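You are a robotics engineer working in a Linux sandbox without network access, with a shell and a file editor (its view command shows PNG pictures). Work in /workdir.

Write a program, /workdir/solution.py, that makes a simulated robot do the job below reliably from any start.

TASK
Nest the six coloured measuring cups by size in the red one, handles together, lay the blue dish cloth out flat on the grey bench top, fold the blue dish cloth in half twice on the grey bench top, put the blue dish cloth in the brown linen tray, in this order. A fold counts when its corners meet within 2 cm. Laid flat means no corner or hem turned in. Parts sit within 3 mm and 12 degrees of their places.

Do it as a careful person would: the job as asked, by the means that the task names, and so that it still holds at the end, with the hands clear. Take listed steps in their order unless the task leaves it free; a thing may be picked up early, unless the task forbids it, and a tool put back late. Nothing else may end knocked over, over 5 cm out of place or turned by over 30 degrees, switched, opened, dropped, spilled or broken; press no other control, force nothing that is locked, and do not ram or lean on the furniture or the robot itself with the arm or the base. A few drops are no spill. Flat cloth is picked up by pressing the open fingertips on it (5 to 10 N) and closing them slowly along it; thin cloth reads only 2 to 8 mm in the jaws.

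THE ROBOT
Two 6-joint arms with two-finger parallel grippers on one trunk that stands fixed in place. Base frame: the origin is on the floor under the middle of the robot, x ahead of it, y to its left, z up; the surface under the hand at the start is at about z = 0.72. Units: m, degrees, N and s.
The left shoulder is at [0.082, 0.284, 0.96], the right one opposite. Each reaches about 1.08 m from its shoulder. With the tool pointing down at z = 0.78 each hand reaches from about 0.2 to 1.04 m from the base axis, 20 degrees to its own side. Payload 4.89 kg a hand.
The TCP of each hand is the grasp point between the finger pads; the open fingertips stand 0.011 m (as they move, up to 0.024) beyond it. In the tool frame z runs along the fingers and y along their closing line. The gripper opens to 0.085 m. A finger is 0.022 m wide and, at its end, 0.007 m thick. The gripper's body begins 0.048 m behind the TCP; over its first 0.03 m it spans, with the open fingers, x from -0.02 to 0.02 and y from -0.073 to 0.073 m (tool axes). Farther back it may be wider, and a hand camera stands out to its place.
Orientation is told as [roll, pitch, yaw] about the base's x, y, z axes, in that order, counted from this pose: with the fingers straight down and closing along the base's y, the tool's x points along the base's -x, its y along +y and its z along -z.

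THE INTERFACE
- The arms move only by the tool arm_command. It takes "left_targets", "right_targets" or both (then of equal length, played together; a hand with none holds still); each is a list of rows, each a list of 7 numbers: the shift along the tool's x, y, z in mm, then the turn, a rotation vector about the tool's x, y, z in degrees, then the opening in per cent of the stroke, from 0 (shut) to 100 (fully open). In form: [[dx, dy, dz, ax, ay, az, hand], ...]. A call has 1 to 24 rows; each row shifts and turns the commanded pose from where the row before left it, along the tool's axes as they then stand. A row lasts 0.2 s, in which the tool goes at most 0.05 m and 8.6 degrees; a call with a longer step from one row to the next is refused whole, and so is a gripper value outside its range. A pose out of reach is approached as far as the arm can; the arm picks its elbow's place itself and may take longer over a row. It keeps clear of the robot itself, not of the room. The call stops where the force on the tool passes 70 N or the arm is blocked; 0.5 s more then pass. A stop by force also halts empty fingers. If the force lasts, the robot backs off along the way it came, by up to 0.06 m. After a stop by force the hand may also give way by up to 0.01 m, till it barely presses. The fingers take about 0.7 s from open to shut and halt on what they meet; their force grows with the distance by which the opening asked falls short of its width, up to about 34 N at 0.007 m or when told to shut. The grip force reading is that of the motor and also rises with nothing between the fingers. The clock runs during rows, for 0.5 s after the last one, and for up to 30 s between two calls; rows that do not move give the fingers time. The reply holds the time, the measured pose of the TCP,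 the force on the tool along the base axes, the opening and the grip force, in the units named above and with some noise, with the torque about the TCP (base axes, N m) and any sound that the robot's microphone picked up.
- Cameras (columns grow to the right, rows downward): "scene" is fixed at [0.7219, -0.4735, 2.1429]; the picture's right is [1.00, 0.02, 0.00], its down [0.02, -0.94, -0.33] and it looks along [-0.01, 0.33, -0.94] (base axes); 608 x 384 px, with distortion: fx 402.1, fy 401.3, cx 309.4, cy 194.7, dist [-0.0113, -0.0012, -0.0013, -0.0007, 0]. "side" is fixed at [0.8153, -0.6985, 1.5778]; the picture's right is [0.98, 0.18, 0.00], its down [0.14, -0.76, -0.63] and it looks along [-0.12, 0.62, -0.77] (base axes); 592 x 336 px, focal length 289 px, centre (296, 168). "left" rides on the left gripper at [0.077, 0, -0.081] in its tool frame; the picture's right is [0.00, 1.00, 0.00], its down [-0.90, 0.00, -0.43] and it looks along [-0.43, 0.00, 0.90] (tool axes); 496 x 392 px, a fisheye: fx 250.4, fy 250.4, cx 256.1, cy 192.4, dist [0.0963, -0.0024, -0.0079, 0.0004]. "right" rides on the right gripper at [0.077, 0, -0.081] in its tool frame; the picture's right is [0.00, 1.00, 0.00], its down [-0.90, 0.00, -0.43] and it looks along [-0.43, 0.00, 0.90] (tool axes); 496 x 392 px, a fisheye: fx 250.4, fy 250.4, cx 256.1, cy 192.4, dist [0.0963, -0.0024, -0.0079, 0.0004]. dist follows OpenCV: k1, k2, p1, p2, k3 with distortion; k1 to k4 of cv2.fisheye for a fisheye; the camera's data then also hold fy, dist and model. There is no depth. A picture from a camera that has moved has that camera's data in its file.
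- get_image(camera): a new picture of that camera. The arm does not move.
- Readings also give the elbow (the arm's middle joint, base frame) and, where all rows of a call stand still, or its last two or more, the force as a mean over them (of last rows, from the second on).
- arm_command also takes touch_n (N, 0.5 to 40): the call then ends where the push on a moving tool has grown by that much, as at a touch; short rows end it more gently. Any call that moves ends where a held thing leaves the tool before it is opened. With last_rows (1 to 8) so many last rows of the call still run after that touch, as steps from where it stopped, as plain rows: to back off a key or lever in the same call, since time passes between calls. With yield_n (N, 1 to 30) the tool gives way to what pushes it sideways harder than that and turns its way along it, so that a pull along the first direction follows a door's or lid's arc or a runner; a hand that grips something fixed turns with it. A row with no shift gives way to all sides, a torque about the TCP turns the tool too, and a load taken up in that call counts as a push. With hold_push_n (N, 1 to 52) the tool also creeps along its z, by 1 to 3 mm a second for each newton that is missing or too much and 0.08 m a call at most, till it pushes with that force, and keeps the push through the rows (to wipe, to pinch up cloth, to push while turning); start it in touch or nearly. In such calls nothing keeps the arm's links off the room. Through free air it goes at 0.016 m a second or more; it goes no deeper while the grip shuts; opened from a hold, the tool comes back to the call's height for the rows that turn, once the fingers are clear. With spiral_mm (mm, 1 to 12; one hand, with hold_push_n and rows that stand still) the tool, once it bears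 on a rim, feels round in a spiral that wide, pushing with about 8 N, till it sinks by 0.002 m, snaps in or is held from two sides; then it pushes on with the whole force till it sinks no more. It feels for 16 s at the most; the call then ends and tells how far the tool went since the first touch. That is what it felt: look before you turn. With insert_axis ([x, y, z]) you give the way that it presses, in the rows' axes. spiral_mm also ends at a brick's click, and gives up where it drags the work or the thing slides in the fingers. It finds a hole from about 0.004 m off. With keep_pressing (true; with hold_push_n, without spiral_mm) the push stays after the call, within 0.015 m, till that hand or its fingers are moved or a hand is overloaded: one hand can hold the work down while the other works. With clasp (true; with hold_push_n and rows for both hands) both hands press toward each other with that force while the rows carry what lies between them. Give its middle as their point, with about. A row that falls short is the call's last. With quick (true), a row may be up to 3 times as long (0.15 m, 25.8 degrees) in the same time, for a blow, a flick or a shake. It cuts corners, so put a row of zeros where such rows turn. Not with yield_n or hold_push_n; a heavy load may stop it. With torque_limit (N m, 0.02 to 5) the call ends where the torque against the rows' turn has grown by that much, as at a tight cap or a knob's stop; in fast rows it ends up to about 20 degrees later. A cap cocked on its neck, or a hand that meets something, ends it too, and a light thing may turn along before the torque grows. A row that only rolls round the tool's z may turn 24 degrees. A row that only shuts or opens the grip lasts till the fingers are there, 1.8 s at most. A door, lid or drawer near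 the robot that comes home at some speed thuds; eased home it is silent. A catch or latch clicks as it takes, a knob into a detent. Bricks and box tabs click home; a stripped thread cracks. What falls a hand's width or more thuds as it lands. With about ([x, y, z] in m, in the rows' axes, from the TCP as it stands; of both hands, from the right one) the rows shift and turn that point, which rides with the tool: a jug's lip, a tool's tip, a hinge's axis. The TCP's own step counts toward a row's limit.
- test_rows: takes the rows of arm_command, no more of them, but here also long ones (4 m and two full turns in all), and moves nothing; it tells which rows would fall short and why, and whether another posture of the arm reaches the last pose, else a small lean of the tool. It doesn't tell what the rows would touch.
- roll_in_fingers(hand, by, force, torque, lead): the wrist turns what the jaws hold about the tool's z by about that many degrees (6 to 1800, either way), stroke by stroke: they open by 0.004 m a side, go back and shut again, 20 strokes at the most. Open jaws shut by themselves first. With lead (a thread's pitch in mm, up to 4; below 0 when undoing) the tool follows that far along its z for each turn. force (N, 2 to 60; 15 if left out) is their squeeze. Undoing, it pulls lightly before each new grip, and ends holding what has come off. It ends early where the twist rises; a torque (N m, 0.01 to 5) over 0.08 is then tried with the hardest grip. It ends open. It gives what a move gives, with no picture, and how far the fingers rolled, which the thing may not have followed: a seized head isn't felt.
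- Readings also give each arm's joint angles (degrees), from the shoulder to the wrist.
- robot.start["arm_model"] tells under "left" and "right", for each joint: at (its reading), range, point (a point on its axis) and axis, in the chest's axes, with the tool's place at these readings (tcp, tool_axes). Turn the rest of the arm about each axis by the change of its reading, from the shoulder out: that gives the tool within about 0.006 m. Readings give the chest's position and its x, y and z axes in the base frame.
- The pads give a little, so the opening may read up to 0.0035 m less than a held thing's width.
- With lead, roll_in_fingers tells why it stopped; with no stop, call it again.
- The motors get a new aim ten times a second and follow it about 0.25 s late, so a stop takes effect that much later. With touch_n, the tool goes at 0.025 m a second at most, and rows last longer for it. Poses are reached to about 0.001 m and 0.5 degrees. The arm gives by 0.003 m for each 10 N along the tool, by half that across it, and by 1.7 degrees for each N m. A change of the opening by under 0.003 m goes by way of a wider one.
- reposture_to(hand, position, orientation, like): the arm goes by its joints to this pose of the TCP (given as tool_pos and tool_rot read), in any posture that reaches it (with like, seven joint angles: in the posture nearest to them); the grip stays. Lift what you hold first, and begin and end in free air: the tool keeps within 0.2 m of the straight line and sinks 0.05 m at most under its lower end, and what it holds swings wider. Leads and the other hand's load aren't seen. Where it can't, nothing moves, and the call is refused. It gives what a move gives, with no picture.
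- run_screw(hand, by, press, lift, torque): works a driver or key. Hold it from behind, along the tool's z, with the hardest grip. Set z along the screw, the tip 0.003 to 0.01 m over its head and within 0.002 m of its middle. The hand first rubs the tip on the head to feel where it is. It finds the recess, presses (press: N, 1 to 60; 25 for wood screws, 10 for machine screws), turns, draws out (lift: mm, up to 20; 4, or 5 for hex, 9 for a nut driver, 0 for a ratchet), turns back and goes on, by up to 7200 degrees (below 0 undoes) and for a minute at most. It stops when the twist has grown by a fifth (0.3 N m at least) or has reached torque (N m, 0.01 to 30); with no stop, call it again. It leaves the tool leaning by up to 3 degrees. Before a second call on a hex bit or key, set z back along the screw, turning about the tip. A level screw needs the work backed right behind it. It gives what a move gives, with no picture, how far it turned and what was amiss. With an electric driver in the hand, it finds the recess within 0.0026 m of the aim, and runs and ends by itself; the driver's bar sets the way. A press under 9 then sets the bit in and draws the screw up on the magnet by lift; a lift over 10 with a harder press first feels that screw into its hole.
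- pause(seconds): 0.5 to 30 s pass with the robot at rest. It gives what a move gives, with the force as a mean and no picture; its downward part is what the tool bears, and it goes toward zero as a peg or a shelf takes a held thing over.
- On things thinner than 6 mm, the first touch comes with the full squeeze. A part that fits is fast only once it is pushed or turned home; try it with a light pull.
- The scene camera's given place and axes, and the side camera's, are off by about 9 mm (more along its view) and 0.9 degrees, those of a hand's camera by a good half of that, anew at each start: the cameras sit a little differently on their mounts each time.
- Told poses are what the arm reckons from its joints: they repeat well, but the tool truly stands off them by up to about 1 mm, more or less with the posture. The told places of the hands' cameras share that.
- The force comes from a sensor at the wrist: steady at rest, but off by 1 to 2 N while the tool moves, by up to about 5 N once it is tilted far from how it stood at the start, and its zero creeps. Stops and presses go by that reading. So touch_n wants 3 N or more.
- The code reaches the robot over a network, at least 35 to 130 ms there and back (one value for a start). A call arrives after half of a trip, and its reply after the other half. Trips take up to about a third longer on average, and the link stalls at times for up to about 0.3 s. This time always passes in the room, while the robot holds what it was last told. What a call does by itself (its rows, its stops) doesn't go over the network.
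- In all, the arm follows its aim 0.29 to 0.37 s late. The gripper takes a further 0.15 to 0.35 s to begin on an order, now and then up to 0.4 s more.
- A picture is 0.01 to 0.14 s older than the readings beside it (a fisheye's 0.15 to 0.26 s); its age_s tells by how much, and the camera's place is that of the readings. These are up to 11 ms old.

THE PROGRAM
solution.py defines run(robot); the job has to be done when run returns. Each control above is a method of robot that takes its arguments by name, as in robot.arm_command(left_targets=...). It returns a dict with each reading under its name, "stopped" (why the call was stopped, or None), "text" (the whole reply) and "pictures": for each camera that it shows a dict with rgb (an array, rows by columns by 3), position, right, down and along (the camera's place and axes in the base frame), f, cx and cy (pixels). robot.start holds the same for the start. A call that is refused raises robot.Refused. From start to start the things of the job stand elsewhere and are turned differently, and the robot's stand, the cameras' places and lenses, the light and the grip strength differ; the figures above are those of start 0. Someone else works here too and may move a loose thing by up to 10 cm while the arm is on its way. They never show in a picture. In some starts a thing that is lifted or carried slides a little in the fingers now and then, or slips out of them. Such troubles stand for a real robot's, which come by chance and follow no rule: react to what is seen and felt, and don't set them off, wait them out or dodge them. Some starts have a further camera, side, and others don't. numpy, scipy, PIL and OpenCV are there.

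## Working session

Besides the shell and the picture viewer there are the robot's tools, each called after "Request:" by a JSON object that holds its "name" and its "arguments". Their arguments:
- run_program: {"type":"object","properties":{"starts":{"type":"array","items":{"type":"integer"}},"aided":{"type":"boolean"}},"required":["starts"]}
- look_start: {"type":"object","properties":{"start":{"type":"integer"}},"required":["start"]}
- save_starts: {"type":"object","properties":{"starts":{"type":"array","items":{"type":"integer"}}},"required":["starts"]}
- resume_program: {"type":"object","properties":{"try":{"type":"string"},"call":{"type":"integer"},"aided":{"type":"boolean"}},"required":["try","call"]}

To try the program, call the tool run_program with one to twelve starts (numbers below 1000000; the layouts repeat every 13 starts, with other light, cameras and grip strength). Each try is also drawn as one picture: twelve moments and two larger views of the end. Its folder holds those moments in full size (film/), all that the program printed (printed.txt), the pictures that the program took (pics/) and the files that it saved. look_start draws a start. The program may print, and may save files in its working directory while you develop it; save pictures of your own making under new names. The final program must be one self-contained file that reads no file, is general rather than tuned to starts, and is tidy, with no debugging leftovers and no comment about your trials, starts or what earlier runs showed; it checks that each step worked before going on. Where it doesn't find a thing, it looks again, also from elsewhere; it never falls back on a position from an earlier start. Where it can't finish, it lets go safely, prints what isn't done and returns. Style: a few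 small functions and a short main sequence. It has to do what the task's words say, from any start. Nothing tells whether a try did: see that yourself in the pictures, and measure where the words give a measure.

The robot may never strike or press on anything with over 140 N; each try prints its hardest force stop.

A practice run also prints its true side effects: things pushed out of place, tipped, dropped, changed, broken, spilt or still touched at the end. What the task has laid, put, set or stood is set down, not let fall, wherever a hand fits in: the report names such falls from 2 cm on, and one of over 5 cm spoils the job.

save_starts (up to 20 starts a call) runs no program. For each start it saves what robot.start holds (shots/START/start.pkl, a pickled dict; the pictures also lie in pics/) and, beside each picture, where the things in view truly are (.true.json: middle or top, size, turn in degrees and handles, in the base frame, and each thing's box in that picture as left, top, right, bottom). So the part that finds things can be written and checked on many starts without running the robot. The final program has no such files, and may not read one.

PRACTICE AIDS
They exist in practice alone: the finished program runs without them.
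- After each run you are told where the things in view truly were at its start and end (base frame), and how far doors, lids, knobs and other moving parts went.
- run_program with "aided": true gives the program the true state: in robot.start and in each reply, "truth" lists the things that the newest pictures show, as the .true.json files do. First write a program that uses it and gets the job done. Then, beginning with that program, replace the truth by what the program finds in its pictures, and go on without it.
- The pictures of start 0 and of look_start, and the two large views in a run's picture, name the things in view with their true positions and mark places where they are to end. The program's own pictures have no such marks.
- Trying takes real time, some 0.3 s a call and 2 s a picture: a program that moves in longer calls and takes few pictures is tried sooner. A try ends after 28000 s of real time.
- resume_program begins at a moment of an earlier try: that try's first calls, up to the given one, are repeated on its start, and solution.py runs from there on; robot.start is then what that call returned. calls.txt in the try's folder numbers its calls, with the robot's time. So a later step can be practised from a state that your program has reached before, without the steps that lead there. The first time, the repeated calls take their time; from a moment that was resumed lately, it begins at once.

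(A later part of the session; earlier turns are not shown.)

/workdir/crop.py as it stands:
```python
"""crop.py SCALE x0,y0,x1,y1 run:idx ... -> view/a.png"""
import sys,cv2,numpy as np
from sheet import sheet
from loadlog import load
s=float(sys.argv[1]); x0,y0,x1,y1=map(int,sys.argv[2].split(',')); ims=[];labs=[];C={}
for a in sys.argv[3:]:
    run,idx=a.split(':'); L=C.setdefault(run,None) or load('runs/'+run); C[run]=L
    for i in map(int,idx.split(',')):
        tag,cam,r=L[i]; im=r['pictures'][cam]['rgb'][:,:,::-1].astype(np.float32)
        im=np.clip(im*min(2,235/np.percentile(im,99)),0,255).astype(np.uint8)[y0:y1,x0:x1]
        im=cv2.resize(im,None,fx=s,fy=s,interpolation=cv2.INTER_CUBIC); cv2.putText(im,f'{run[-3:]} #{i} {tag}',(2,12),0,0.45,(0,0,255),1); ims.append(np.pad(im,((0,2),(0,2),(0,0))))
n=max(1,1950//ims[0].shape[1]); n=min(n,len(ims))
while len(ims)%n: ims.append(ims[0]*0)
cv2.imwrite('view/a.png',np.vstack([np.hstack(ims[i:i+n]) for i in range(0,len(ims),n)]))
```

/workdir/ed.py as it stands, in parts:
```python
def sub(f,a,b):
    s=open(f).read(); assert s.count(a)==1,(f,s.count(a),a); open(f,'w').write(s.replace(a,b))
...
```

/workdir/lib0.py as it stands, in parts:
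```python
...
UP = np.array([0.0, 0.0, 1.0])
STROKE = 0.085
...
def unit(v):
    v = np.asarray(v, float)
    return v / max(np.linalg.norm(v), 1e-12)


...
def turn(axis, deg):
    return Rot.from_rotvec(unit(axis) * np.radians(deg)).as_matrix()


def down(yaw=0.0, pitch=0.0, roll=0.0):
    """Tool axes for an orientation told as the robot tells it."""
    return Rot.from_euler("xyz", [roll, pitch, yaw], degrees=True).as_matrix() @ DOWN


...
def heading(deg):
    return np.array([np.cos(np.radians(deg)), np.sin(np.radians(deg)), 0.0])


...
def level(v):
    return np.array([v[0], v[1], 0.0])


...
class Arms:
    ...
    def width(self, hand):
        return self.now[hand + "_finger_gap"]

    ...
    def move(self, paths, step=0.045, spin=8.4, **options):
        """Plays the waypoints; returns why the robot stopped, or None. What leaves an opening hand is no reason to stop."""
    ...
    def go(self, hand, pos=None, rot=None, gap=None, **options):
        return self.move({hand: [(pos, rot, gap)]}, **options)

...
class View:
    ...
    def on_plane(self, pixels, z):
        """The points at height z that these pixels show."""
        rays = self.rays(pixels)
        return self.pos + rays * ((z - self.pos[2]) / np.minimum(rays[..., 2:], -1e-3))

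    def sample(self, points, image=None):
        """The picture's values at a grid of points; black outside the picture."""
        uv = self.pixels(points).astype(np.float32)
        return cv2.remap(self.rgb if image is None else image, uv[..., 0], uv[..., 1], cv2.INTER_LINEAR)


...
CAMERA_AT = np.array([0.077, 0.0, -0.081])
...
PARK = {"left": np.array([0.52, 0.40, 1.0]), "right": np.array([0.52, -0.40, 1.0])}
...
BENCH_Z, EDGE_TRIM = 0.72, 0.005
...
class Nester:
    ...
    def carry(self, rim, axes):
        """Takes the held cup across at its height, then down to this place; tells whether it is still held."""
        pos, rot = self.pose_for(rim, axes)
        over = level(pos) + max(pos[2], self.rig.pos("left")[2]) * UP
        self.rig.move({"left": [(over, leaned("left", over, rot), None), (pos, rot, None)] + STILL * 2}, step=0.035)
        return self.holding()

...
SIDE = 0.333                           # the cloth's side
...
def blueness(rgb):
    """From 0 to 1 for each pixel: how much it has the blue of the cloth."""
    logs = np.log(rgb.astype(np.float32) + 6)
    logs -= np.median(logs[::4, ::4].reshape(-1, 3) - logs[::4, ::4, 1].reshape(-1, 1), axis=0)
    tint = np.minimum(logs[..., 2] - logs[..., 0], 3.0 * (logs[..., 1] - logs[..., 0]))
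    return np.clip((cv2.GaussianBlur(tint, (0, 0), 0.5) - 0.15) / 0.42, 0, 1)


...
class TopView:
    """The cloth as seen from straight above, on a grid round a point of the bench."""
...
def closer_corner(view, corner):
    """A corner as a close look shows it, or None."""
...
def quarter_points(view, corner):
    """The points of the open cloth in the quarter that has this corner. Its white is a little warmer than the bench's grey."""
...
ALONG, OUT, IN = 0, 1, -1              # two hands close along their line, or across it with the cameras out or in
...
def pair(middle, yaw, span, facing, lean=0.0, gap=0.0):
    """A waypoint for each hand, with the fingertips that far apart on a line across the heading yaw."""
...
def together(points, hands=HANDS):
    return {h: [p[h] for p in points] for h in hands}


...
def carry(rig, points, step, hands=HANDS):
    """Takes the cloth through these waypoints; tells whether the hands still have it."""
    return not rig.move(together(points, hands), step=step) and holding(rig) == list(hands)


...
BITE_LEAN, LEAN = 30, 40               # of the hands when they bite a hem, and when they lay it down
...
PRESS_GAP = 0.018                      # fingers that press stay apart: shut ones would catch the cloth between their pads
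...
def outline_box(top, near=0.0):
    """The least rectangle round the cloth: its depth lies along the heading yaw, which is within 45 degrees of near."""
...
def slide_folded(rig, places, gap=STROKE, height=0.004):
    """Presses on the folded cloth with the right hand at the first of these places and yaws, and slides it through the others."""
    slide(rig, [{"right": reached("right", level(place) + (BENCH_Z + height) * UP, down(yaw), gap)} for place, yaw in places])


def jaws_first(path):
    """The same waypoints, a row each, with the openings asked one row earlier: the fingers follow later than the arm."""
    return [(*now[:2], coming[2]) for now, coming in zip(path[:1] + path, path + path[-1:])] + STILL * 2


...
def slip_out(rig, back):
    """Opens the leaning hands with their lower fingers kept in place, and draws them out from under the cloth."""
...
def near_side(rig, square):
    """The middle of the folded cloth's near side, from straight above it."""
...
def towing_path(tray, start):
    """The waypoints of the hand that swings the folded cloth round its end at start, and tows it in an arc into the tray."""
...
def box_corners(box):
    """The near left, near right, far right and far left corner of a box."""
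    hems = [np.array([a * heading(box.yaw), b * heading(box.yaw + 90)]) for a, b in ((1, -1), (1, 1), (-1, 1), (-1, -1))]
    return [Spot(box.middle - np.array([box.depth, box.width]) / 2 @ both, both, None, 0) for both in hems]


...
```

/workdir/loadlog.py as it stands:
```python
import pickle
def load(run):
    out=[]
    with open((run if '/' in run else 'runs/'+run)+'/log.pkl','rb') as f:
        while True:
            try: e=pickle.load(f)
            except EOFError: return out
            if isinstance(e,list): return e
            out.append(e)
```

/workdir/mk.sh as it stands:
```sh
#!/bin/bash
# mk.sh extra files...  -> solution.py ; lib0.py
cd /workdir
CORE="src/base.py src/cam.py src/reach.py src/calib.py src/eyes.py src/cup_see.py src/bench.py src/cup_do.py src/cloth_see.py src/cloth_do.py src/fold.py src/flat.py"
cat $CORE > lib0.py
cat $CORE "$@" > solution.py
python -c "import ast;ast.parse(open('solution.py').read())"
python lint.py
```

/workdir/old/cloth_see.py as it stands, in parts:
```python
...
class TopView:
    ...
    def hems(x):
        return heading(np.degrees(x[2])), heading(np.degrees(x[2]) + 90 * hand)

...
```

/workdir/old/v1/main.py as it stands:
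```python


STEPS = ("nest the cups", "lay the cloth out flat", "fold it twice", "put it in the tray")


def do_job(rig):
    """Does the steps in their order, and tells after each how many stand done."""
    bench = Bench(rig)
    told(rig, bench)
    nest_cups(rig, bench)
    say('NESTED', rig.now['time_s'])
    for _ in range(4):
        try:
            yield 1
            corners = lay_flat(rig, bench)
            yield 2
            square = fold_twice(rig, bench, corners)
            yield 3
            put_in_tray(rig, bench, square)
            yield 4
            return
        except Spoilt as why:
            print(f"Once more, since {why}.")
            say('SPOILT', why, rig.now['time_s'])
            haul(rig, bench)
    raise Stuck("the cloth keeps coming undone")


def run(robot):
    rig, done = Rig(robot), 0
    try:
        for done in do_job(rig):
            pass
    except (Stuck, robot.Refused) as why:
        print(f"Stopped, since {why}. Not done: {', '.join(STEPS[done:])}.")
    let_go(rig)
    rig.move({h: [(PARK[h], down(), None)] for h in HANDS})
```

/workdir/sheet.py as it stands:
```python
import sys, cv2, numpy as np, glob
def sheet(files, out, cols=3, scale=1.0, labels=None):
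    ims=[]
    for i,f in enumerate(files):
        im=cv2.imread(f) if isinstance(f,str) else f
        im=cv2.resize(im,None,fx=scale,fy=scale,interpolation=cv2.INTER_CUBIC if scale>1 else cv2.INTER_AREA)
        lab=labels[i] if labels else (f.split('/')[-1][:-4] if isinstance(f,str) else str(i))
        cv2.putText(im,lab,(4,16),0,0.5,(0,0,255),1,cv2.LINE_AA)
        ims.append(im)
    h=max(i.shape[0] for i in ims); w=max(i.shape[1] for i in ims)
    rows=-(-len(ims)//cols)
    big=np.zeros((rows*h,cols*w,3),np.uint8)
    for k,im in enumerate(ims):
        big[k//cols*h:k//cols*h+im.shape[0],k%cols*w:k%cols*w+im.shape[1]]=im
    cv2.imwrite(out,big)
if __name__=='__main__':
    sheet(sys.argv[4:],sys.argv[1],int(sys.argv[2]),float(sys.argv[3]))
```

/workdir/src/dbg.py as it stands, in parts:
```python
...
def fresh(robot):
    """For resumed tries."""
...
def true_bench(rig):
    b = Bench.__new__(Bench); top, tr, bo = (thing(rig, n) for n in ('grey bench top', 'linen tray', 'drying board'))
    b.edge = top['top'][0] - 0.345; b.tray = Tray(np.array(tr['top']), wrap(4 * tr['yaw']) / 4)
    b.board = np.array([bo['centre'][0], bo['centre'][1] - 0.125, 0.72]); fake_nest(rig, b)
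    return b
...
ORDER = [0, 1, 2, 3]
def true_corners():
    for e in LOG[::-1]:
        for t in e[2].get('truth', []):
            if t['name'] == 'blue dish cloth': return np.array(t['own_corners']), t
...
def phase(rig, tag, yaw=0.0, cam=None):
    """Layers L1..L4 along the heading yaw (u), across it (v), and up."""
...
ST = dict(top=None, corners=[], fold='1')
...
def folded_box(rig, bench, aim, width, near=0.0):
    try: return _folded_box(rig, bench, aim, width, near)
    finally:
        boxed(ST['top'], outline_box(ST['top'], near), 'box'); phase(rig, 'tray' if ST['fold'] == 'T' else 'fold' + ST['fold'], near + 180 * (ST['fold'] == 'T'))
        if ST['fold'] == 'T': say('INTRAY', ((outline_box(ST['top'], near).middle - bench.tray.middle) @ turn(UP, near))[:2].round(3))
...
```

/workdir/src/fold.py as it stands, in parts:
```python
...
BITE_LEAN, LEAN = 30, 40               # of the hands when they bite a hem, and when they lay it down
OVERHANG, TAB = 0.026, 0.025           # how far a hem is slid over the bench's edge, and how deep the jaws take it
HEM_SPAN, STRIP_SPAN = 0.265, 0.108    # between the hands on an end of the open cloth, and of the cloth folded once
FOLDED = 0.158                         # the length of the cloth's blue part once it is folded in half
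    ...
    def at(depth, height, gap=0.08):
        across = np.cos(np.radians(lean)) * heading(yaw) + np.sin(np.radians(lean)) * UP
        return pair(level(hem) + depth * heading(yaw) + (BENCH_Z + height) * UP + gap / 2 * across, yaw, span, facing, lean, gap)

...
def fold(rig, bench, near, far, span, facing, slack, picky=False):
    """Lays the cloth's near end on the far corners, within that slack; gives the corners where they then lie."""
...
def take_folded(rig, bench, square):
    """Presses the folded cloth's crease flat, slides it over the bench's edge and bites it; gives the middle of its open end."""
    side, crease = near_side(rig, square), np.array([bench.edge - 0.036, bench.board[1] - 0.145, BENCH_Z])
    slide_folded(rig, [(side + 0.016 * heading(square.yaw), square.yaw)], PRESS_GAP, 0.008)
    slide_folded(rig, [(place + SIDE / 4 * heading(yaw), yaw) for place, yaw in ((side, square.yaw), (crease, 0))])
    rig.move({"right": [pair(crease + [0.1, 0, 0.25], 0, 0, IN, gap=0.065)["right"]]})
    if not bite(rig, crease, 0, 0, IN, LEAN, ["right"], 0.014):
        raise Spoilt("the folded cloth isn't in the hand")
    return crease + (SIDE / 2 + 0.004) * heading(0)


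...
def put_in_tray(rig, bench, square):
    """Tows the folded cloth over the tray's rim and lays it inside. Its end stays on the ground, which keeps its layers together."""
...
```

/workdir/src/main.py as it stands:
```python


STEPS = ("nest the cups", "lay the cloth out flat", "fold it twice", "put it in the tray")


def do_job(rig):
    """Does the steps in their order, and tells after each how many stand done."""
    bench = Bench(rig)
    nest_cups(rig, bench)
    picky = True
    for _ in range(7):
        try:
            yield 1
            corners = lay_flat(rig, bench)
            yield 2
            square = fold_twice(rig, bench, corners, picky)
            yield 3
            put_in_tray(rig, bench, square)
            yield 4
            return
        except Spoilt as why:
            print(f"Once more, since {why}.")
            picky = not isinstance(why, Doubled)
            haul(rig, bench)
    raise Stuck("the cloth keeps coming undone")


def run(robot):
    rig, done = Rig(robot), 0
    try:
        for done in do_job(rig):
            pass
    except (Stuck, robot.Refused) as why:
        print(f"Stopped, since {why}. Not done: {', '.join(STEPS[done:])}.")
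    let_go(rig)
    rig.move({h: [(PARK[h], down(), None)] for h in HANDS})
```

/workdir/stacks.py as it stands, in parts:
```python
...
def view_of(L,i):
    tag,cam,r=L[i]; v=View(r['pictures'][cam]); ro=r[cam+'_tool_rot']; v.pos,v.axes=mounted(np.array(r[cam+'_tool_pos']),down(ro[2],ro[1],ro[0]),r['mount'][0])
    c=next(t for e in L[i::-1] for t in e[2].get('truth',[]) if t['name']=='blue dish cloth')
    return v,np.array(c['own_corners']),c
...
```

```bash
cd /workdir && cat ed.py && cat > /tmp/e.py <<'EOF'
from ed import *
sub('src/fold.py','''OVERHANG, TAB = 0.026, 0.025 ''','''CREASE_OVER = 0.031                    # how far the folded cloth's crease is slid over the edge; any farther, and it would droop
OVERHANG, TAB = 0.026, 0.025 ''')
sub('src/fold.py','bench.edge - 0.036, bench.board','bench.edge - CREASE_OVER, bench.board')
sub('src/fold.py','["right"], 0.014)','["right"], CREASE_OVER - 0.022)')
EOF
PYTHONPATH=. python /tmp/e.py
cat > src/expR.py <<'EOF'

def run(robot):
    rig = fresh(robot); bench = true_bench(rig); ST['fold'] = '2'
    square = folded_box(rig, bench, bench.at(bench.edge + 0.2), FOLDED)
    ORDER[:] = np.argsort(true_corners()[0][:, 2])[[1, 0, 3, 2]]
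    try: put_in_tray(rig, bench, square)
    except Spoilt: pass
EOF
./mk.sh src/main.py src/dbg.py src/expR.py
```

```text
def sub(f,a,b):
    s=open(f).read(); assert s.count(a)==1,(f,s.count(a),a); open(f,'w').write(s.replace(a,b))
def swap(f,start,end,new):
    s=open(f).read(); a=s.index(start); b=s.index(end,a+1) if end else len(s); open(f,'w').write(s[:a]+new+s[b:])
CLASH with dbg {'folded_box'}
```

Request:
{"name": "resume_program", "arguments": {"try": "063_start255", "call": 232, "aided": true}}

```text
start 255: the program ran to its end; ended at 559 s after 31 calls; force stops 0; side effects: none; picture: runs/064_start255/film.png
truly, at the start (base frame, m): orange nesting cup middle [0.727, 0.342, 0.76], turned -90.0 degrees; yellow nesting cup middle [0.509, 0.376, 0.76], turned -108.0 degrees; green nesting cup middle [0.874, 0.315, 0.748], turned -17.0 degrees; blue nesting cup middle [0.623, 0.336, 0.76], turned -90.0 degrees; purple nesting cup middle [0.552, 0.186, 0.76], turned 148.0 degrees; blue dish cloth middle [0.712, -0.09, 0.744], its own corners [[0.659, -0.12, 0.721], [0.708, -0.211, 0.721], [0.734, -0.145, 0.721], [0.715, 0.06, 0.721]], 23% lying open; grey bench top top [0.789, -0.04, 0.72], turned -90.0 degrees; linen tray top [0.728, -0.39, 0.725], turned -75.0 degrees; red nesting cup middle [0.675, 0.245, 0.76], turned 90.0 degrees; drying board middle [0.644, 0.295, 0.726], turned -90.0 degrees; brown linen tray middle [0.728, -0.39, 0.735], turned -75.0 degrees
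truly, at the end (base frame, m): orange nesting cup middle [0.675, 0.246, 0.764], turned 90.0 degrees; yellow nesting cup middle [0.675, 0.248, 0.768], turned 90.0 degrees; green nesting cup middle [0.675, 0.25, 0.772], turned 90.0 degrees; blue nesting cup middle [0.675, 0.252, 0.776], turned 90.0 degrees; purple nesting cup middle [0.676, 0.255, 0.78], turned 90.0 degrees; blue dish cloth middle [0.73, -0.384, 0.729], its own corners [[0.783, -0.293, 0.731], [0.788, -0.278, 0.728], [0.787, -0.282, 0.726], [0.786, -0.302, 0.732]], 27% lying open; grey bench top top [0.789, -0.04, 0.72], turned -90.0 degrees; linen tray top [0.729, -0.391, 0.725], turned -75.0 degrees; brown linen tray middle [0.729, -0.391, 0.735], turned -75.0 degrees; drying board middle [0.644, 0.295, 0.726], turned -90.0 degrees; red nesting cup middle [0.675, 0.245, 0.76], turned 90.0 degrees; door lever middle [0.339, 0.772, 1.021], turned to -0.0 degrees (shut 0.0, open 40.0)
truly, parts that move: door lever turns from 0 (shut) to 40 (open) degrees: -0 at the start, -0 to -0 on the way, -0 at the end
```

```bash
cd /workdir; cat runs/064_*/out.txt | grep -v '^SEE\|^BOX' | cut -c1-200
```

```text
PH #2 fold2     1    1   5 |    3   -2   3 |    3    2   1 |   -7   -1   6 | 12 [85.3, 85.3] 0.737 494.3
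SIDE [0.583, -0.047] box 0 true [-0.002, 0.0]
PH #4 slid      3   -2   3 |    3    2   1 |   -8   -1   6 |    0    1   5 | 12 [85.3, 65.1] 0.732 514.5
DROOP [[-1.0, -11.0], [3.0, -9.0]]
TAB T True [85.3, 13.3] 525.2
PH #5 taken     4   -2   3 |    3    2   1 |   -7    0   6 |    1    1   5 | 12 [85.3, 13.3] 0.762 525.2
PH #6 laidT     9   -5   8 |    6   -3   6 |  -13    3  12 |   -3    5  12 | 23 [85.3, 8.1] 0.765 543.9
PH #7 tray     10   -5   8 |    6   -3   6 |  -13    3  12 |   -3    4  11 | 24 [85.3, 39.7] 0.748 556.6
INTRAY [-0.006, 0.001]
STACKED #8 True
CN #8 corner [ 0.785 -0.275] yaw 14.9 fit 0.94 err [[2, 18], [-3, 3], [-2, 7]]
```

```bash
cd /workdir && cat > src/expR.py <<'EOF'

def watch(rig, crease):
    """Left camera looks along the bench's edge at the crease."""
    rot = turn([1, 0, 0], -72) @ down(90)
    eye = crease + [0.0, 0.24, 0.11]
    rig.move({'left': [(eye - rot @ CAMERA_AT + 0.1 * UP, rot, STROKE), (eye - rot @ CAMERA_AT, rot, STROKE)]})
def slow_bite(rig, hem, lean, deeper, low=-0.029):
    def at(depth, height, gap=0.08):
        across = np.cos(np.radians(lean)) * heading(0) + np.sin(np.radians(lean)) * UP
        return pair(level(hem) + depth * heading(0) + (BENCH_Z + height) * UP + gap / 2 * across, 0, 0, IN, lean, gap)
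    R = ['right']
    rig.move(together([at(0.05, 0.18), at(-0.016, 0.06), *[at(-0.016, low)] * 2], R)); phase(rig, 'down', 0, 'left')
    rig.move(together([at(0.012 + deeper, low)], R), step=0.008); phase(rig, 'under', 0, 'left')
    path = [at(deeper + np.interp(gap, [0.028, 0.06], [0.024, 0.012]), np.interp(gap, [0.028, 0.08], [0.014, low]), gap) for gap in np.linspace(0.08, 0, 21)]
    for a in range(0, 20, 4):
        rig.move({h: jaws_first(p) for h, p in together(path[a:a + 5], R).items()}); phase(rig, 'g%d_' % (rig.width('right') * 1000), 0, 'left')
def run(robot):
    rig = fresh(robot); bench = true_bench(rig); ST['fold'] = '2'
    square = folded_box(rig, bench, bench.at(bench.edge + 0.2), FOLDED)
    ORDER[:] = np.argsort(true_corners()[0][:, 2])[[1, 0, 3, 2]]
    ST['fold'] = 'T'
    side, crease = near_side(rig, square), np.array([bench.edge - 0.027, bench.board[1] - 0.145, BENCH_Z])
    watch(rig, side); phase(rig, 'before', 0, 'left')
    slide_folded(rig, [(side + 0.016 * heading(square.yaw), square.yaw)], PRESS_GAP, 0.008); phase(rig, 'ironed', 0, 'left')
    rig.go('left', PARK['left'], down())
    slide_folded(rig, [(place + SIDE / 4 * heading(yaw), yaw) for place, yaw in ((side, square.yaw), (crease, 0))])
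    rig.move({"right": [pair(crease + [0.1, 0, 0.25], 0, 0, IN, gap=0.065)["right"]]})
    watch(rig, crease)
    slow_bite(rig, crease, LEAN, 0.005)
    rig.go('left', PARK['left'], down())
    path, way = towing_path(bench.tray, crease + (SIDE / 2 + 0.004) * heading(0))
    carry(rig, path, 0.012, ['right'])
    slip_out(rig, 0.022 * heading(way) + 0.035 * UP)
    try: folded_box(rig, bench, bench.tray.middle, FOLDED, way)
    except Spoilt: pass
EOF
./mk.sh src/main.py src/dbg.py src/expR.py
```

```text
CLASH with dbg {'folded_box'}
```

Request:
{"name": "resume_program", "arguments": {"try": "063_start255", "call": 232, "aided": true}}

```text
start 255: the program ran to its end; ended at 574 s after 44 calls; force stops 1, the hardest at 101 N; side effects: none; picture: runs/065_start255/film.png
truly, at the start (base frame, m): orange nesting cup middle [0.727, 0.342, 0.76], turned -90.0 degrees; yellow nesting cup middle [0.509, 0.376, 0.76], turned -108.0 degrees; green nesting cup middle [0.874, 0.315, 0.748], turned -17.0 degrees; blue nesting cup middle [0.623, 0.336, 0.76], turned -90.0 degrees; purple nesting cup middle [0.552, 0.186, 0.76], turned 148.0 degrees; blue dish cloth middle [0.712, -0.09, 0.744], its own corners [[0.659, -0.12, 0.721], [0.708, -0.211, 0.721], [0.734, -0.145, 0.721], [0.715, 0.06, 0.721]], 23% lying open; grey bench top top [0.789, -0.04, 0.72], turned -90.0 degrees; linen tray top [0.728, -0.39, 0.725], turned -75.0 degrees; red nesting cup middle [0.675, 0.245, 0.76], turned 90.0 degrees; drying board middle [0.644, 0.295, 0.726], turned -90.0 degrees; brown linen tray middle [0.728, -0.39, 0.735], turned -75.0 degrees
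truly, at the end (base frame, m): orange nesting cup middle [0.691, 0.258, 0.764], turned 90.0 degrees; yellow nesting cup middle [0.692, 0.26, 0.768], turned 90.0 degrees; green nesting cup middle [0.692, 0.263, 0.772], turned 93.0 degrees; blue nesting cup middle [0.691, 0.266, 0.776], turned 95.0 degrees; purple nesting cup middle [0.691, 0.269, 0.78], turned 97.0 degrees; blue dish cloth middle [0.728, -0.379, 0.729], its own corners [[0.778, -0.277, 0.731], [0.781, -0.276, 0.728], [0.78, -0.28, 0.726], [0.784, -0.289, 0.731]], 27% lying open; grey bench top top [0.789, -0.04, 0.72], turned -90.0 degrees; linen tray top [0.729, -0.393, 0.725], turned -75.0 degrees; drying board middle [0.644, 0.295, 0.726], turned -90.0 degrees; red nesting cup middle [0.69, 0.255, 0.76], turned 89.0 degrees; brown linen tray middle [0.729, -0.393, 0.735], turned -75.0 degrees; door lever middle [0.339, 0.772, 1.021], turned to -0.0 degrees (shut 0.0, open 40.0)
truly, parts that move: door lever turns from 0 (shut) to 40 (open) degrees: -0 at the start, -0 to -0 on the way, -0 at the end
```

```bash
cd /workdir; cat runs/065_*/out.txt | grep -v '^SEE\|^BOX' | cut -c1-200; python crop.py 1.5 120,70,380,290 065_start255:4,5,6,7,8,9,10,11,12
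```

```text
PH #2 fold2     1    1   5 |    3   -2   3 |    3    2   1 |   -7   -1   6 | 12 [85.3, 85.3] 0.737 494.3
SIDE [0.583, -0.047] box 0 true [-0.002, -0.0]
!!SHORT left 501.1 [0.583, 0.1395, 0.7327] [0.5901, 0.14, 0.7802] stopped in row 17 (left hand): the force on the tool passed its limit at 101 N (the readings are from after the stop); the commanded p
PH #4 before    3   -2   3 |    3    2   1 |   -7   -1   6 |    1    1   5 | 12 [85.3, 85.3] 0.737 501.1
PH #5 ironed    3   -2   3 |    3    2   1 |   -7   -1   6 |    0    1   5 | 12 [85.3, 18.3] 0.737 506.4
PH #6 down      4   -3   3 |    3    2   1 |   -7   -1   6 |    1    0   5 | 12 [85.3, 80.3] 0.735 529.5
PH #7 under     4   -3   3 |    3    2   1 |   -7   -1   6 |    1    0   5 | 12 [85.3, 80.3] 0.735 531.2
PH #8 g64_      3   -3   3 |    2    2   1 |   -7   -1   6 |    0    0   5 | 11 [85.3, 64.5] 0.739 534.0
PH #9 g47_      3   -3   3 |    2    2   1 |   -7   -1   6 |    0    0   5 | 11 [85.3, 47.7] 0.751 536.8
PH #10 g31_      3   -3   3 |    2    2   1 |   -7   -1   6 |    0    0   5 | 11 [85.3, 31.9] 0.761 539.2
PH #11 g16_      3   -2   3 |    2    2   1 |   -7    0   6 |    0    1   5 | 11 [85.3, 16.4] 0.762 541.6
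PH #12 g12_      4   -2   3 |    3    2   1 |   -7    0   6 |    1    1   5 | 12 [85.3, 12.1] 0.756 544.4
PH #13 laidT     4   -1   8 |    1    1   6 |   -9   -1  11 |    4    1  11 | 14 [85.3, 11.5] 0.758 566.4
PH #14 tray      4   -1   8 |    1    1   6 |   -9   -1  11 |    4    2  11 | 14 [85.3, 40.0] 0.746 574.2
INTRAY [-0.013, 0.002]
```

View /workdir/view/a.png

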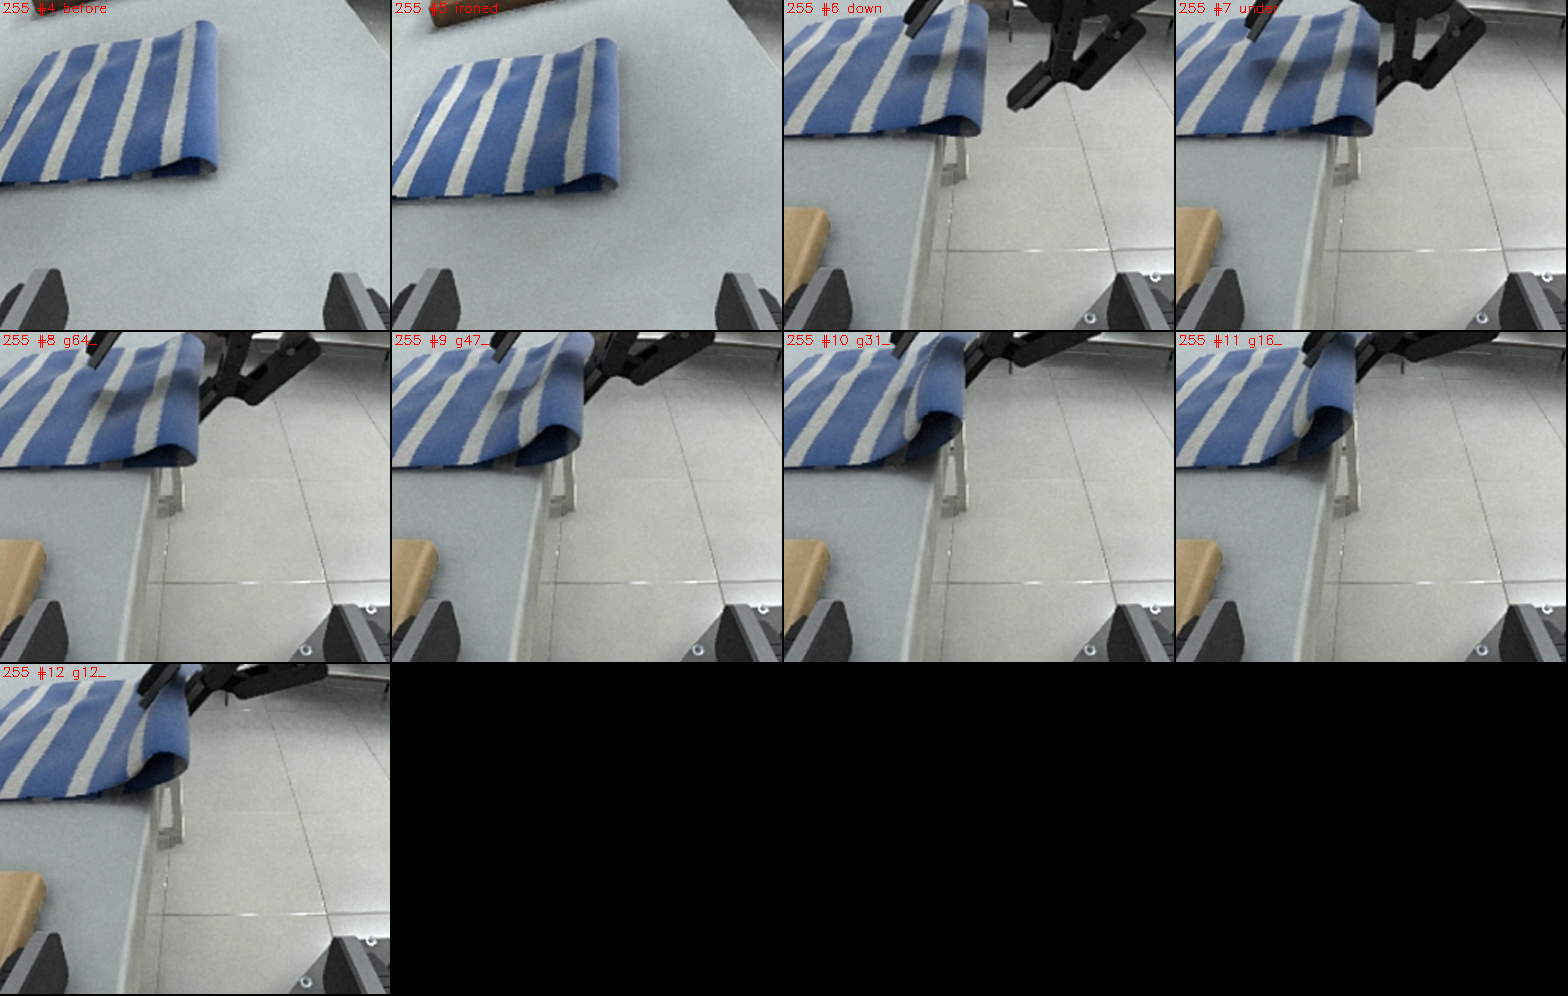

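```bash
cd /workdir; cat > svset.py <<'EOF'
import sys,re,pickle
from lib0 import *
from loadlog import load
from stacks import view_of
out=[]
for run in sys.argv[1:]:
    try: txt=open(run+'/out.txt').read()
    except Exception: continue
    L=load(run)
    for m in re.finditer(r'CLOSE #(\d+) \S+ (\S+) (\S+)',txt):
        i0=int(m[1])
        if len(m[3])>12: continue
        if any(L[i][0]!='view' for i in range(i0-1,i0+4)): continue
        v,_,_=view_of(L,i0-1); top=TopView(v,v.on_plane(v.centre[None],0.721)[0]); box=outline_box(top)
        nxt=txt[m.end():].split('\n')[1][:4]
        for i,corner in enumerate(box_corners(box)):
            view,oc,c=view_of(L,i0+i); body=quarter_points(view,corner)
            corner=closer_corner(view,corner)
            if corner is None: continue
            inward=unit(corner.hems.sum(axis=0)); blue=body[view.sample(body,blueness(view.rgb))>0.5]
            k=oc[np.linalg.norm(oc-corner.pos,axis=1).argmin()]
            g=np.stack(np.mgrid[-24:86,-24:86],-1)*0.0005
            im=view.sample(corner.pos+g[...,::-1]@corner.hems)[:,:,::-1].astype(np.float32); im=np.clip(im*235/np.percentile(im,98),0,255).astype(np.uint8)
            out.append(dict(tag='%s/%s:%d'%(run[6:8],run[-3:],i0+i),n=i,kind=corner.kind,fit=corner.fit,all=1000*((body-corner.pos)@inward).min(),blue=1000*((blue-corner.pos)@inward).min(),true=1000*(k-corner.pos)@corner.hems.T,z=1000*k[2]-720,im=im,flat=nxt=='FLAT'))
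pickle.dump(out,open('svset.pkl','wb')); print(len(out))
EOF
time python svset.py runs/057_* runs/060_* runs/063_*; cat > /tmp/p.py <<'EOF'
import pickle,numpy as np,cv2
S=pickle.load(open('svset.pkl','rb'))
im=np.full((420,1260,3),255,np.uint8)
for j,(kind,key) in enumerate([(0,'all'),(0,'blue'),(1,'all'),(1,'blue')]):
    for t in range(0,20,5):
        cv2.line(im,(j*315+30+t*15,0),(j*315+30+t*15,420),(220,220,220)); cv2.putText(im,str(t),(j*315+30+t*15,415),0,0.4,(0,0,0))
        cv2.line(im,(0,360-t*15),(1260,360-t*15),(220,220,220))
    cv2.putText(im,f'kind {kind} {key}',(j*315+40,14),0,0.5,(0,0,0))
    for s in S:
        if s['kind']==kind: cv2.circle(im,(int(j*315+30+np.clip(s[key],-2,18)*15),int(360-np.clip(s['true'].sum()/2**.5,-3,22)*15)),3,(0,0,255) if s['z']>6 else (255,0,0),-1 if s['flat'] else 1)
cv2.imwrite('view/a.png',im)
EOF
python /tmp/p.py
```

```text
Traceback (most recent call last):
  File "/workdir/svset.py", line 20, in <module>
    inward=unit(corner.hems.sum(axis=0)); blue=body[view.sample(body,blueness(view.rgb))>0.5]
                                               ~~~~^^^^^^^^^^^^^^^^^^^^^^^^^^^^^^^^^^^^^^^^^^
IndexError: boolean index did not match indexed array along axis 1; size of axis is 3 but size of corresponding boolean axis is 1

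real	0m1.242s
user	0m0.997s
sys	0m0.200s
Traceback (most recent call last):
  File "/tmp/p.py", line 2, in <module>
    S=pickle.load(open('svset.pkl','rb'))
                  ~~~~^^^^^^^^^^^^^^^^^^
FileNotFoundError: [Errno 2] No such file or directory: 'svset.pkl'
```

View /workdir/view/a.png

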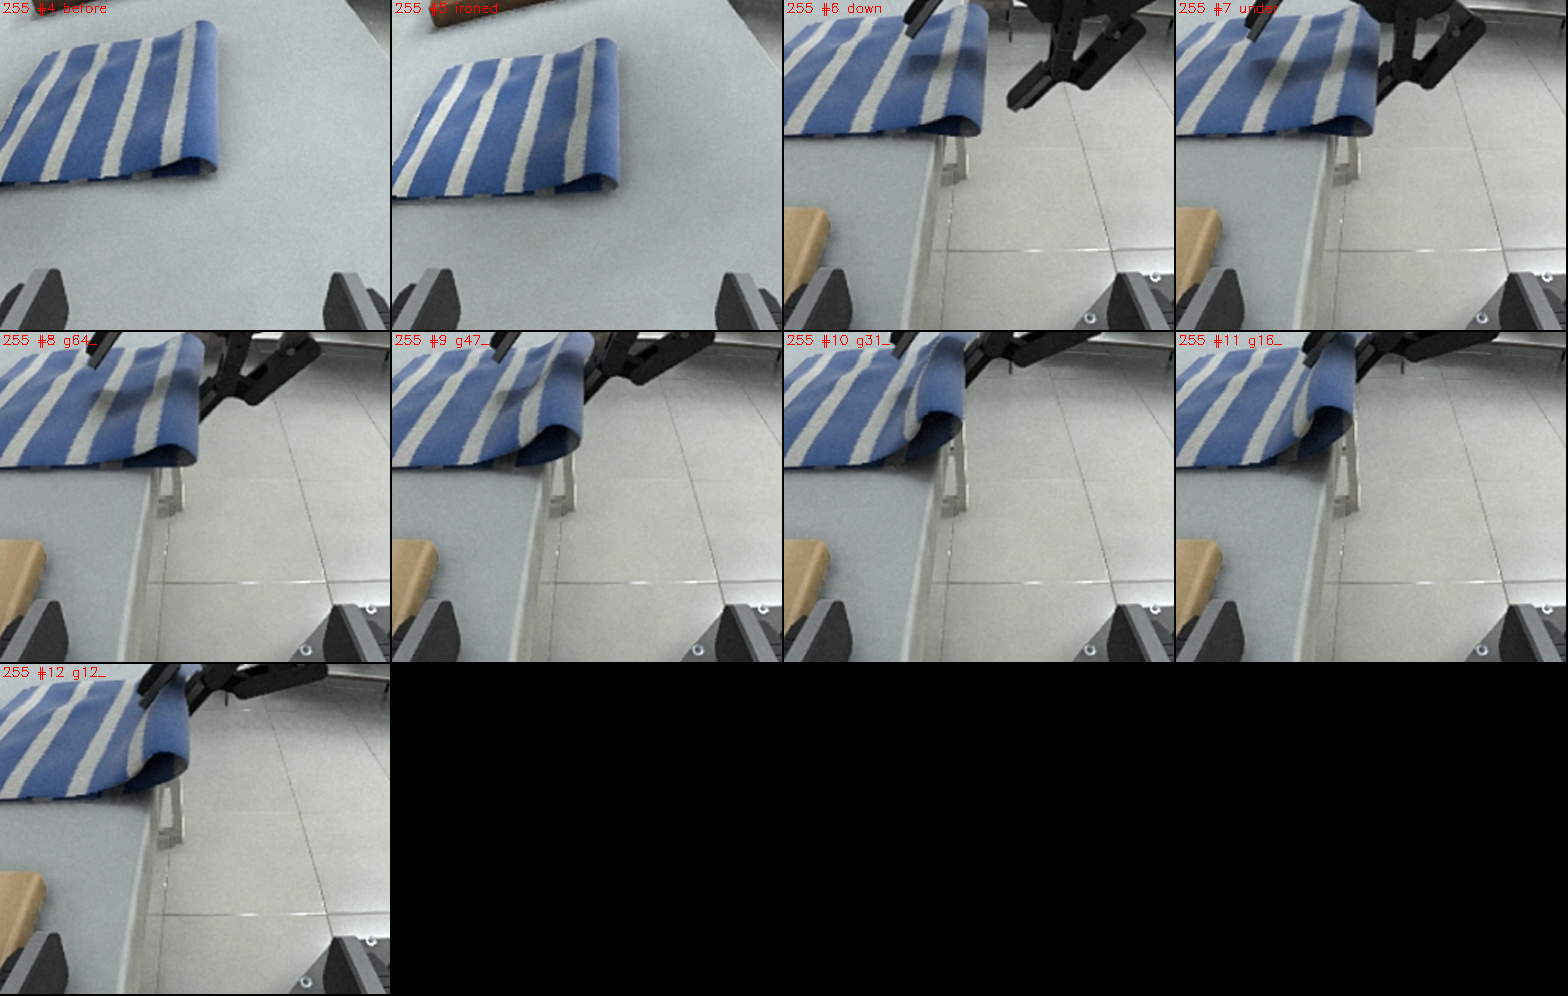

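```bash
cd /workdir && cat src/cam.py | sed -n 1,51p; sed -i 's/blueness(view.rgb))>0.5\]/blueness(view.rgb)).ravel()>0.5]/' svset.py; time python svset.py runs/057_* runs/060_* runs/063_* && python /tmp/p.py
```

```text
class View:
    """One picture with its camera."""

    def __init__(self, picture):
        self.rgb = np.asarray(picture["rgb"])
        self.pos = np.array(picture["position"], float)
        axes = np.array([picture["right"], picture["down"], picture["along"]], float).T
        self.axes = Rot.from_matrix(axes).as_matrix()
        self.focal = np.array([picture["f"], picture.get("fy", picture["f"])], float)
        self.centre = np.array([picture["cx"], picture["cy"]], float)
        self.dist = np.array(picture.get("dist", np.zeros(5)), float)
        self.fisheye = picture.get("model") == "fisheye"

    def pixels(self, points):
        """Where points of the base frame show in the picture."""
        q = (np.asarray(points, float) - self.pos) @ self.axes
        k = self.dist
        if self.fisheye:
            r = np.maximum(np.hypot(q[..., 0], q[..., 1]), 1e-9)
            t = np.minimum(np.arctan2(r, q[..., 2]), 1.45)
            t2 = t * t
            flat = q[..., :2] * (t * (1 + t2 * (k[0] + t2 * (k[1] + t2 * (k[2] + t2 * k[3])))) / r)[..., None]
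        else:
            x, y = (q[..., i] / np.maximum(q[..., 2], 1e-3) for i in (0, 1))
            r2 = np.minimum(x * x + y * y, 2.5)
            gain = 1 + r2 * (k[0] + r2 * (k[1] + r2 * k[4]))
            flat = np.stack([x * gain + 2 * k[2] * x * y + k[3] * (r2 + 2 * x * x),
                             y * gain + k[2] * (r2 + 2 * y * y) + 2 * k[3] * x * y], -1)
        return flat * self.focal + self.centre

    def rays(self, pixels):
        """Directions in the base frame of these pixels."""
        pixels = np.asarray(pixels, float)
        matrix = np.array([[self.focal[0], 0, self.centre[0]], [0, self.focal[1], self.centre[1]], [0, 0, 1]])
        undo = cv2.fisheye.undistortPoints if self.fisheye else cv2.undistortPoints
        flat = undo(pixels.reshape(-1, 1, 2), matrix, self.dist).reshape(-1, 2)
        q = np.c_[flat, np.ones(len(flat))]
        q /= np.linalg.norm(q, axis=1, keepdims=True)
        return (q @ self.axes.T).reshape(*pixels.shape[:-1], 3)

    def on_plane(self, pixels, z):
        """The points at height z that these pixels show."""
        rays = self.rays(pixels)
        return self.pos + rays * ((z - self.pos[2]) / np.minimum(rays[..., 2:], -1e-3))

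    def sample(self, points, image=None):
        """The picture's values at a grid of points; black outside the picture."""
        uv = self.pixels(points).astype(np.float32)
        return cv2.remap(self.rgb if image is None else image, uv[..., 0], uv[..., 1], cv2.INTER_LINEAR)Traceback (most recent call last):
  File "/workdir/svset.py", line 20, in <module>
    inward=unit(corner.hems.sum(axis=0)); blue=body[view.sample(body,blueness(view.rgb)).ravel()>0.5]
                                                    ~~~~~~~~~~~^^^^^^^^^^^^^^^^^^^^^^^^^
  File "/workdir/lib0.py", line 204, in sample
    return cv2.remap(self.rgb if image is None else image, uv[..., 0], uv[..., 1], cv2.INTER_LINEAR)
           ~~~~~~~~~^^^^^^^^^^^^^^^^^^^^^^^^^^^^^^^^^^^^^^^^^^^^^^^^^^^^^^^^^^^^^^^^^^^^^^^^^^^^^^^^
cv2.error: OpenCV(4.12.0) /io/opencv/modules/imgproc/src/imgwarp.cpp:1713: error: (-215:Assertion failed) dst.cols < SHRT_MAX && dst.rows < SHRT_MAX && src.cols < SHRT_MAX && src.rows < SHRT_MAX in function 'remap'


real	0m0.985s
user	0m1.009s
sys	0m0.095s
```

View /workdir/view/a.png

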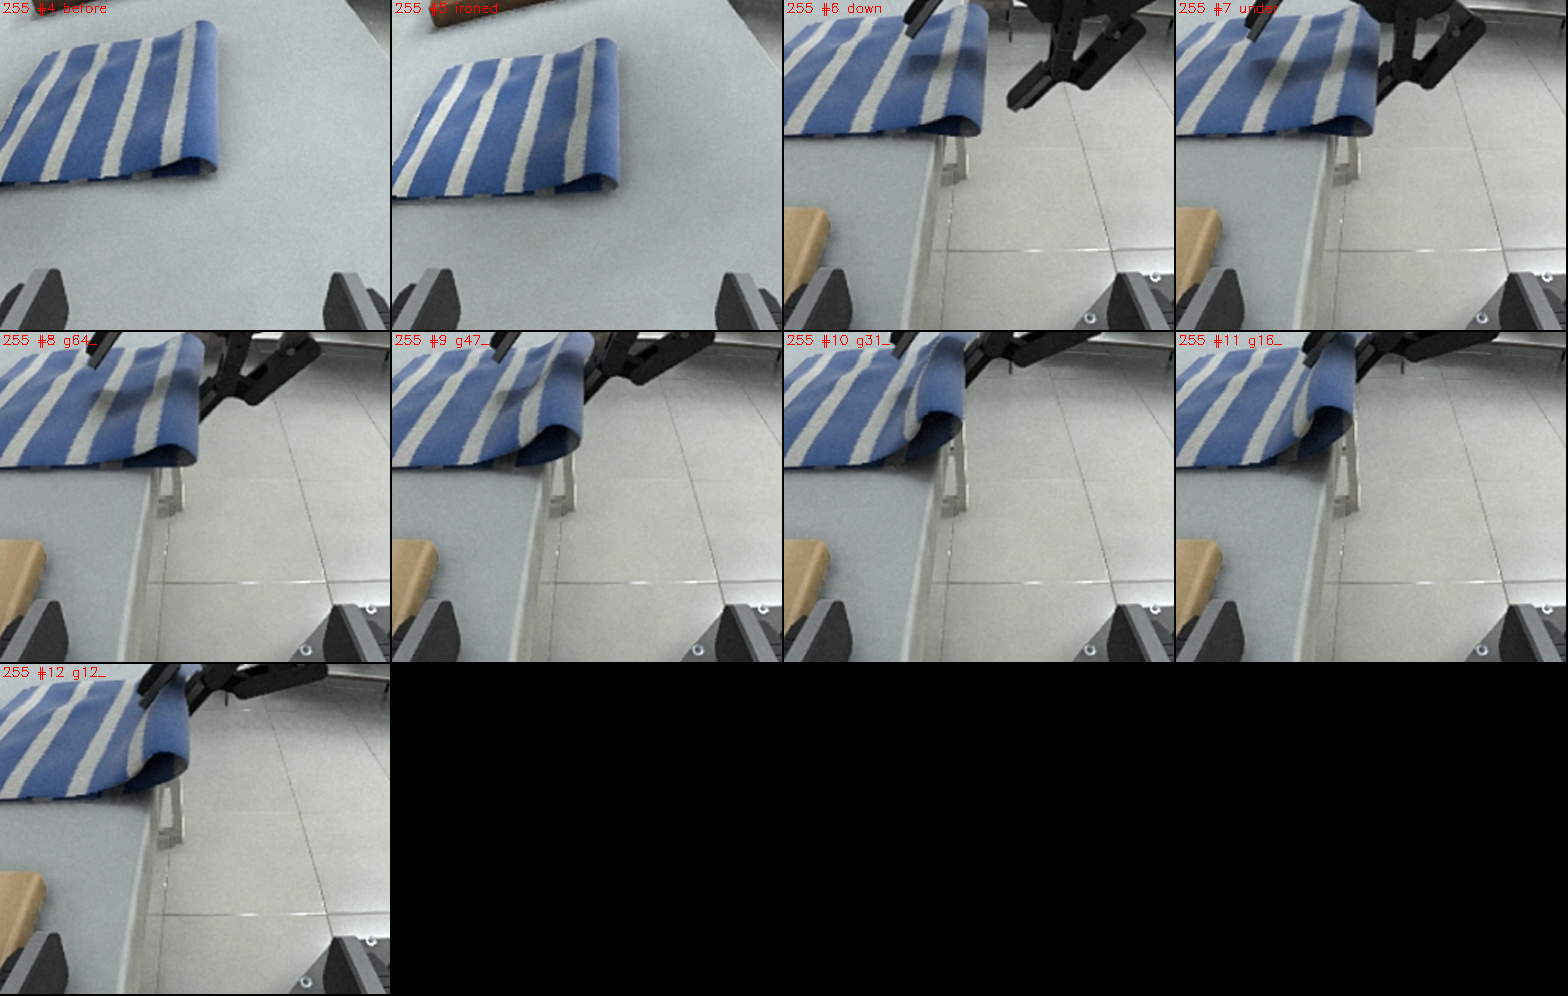

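```bash
cd /workdir && grep -n -A6 'def value_at' src/*.py | head -12; sed -i 's/blue=body\[view.sample(body,blueness(view.rgb)).ravel()>0.5\]/blue=body[value_at(blueness(view.rgb),view.pixels(body))>0.5]/' svset.py; time python svset.py runs/057_* runs/060_* runs/063_* && python /tmp/p.py
```

```text
src/calib.py:16:def value_at(image, uv):
src/calib.py-17-    return ndimage.map_coordinates(image, [uv[..., 1], uv[..., 0]], order=1, mode="nearest")
src/calib.py-18-
src/calib.py-19-
src/calib.py-20-def pad_outline():
src/calib.py-21-    """Points on the outline of the open finger pads, with the directions along it and into the pad."""
src/calib.py-22-    points, along, inward = [], [], []
236
real	0m52.909s
user	0m50.332s
sys	0m1.716s
```

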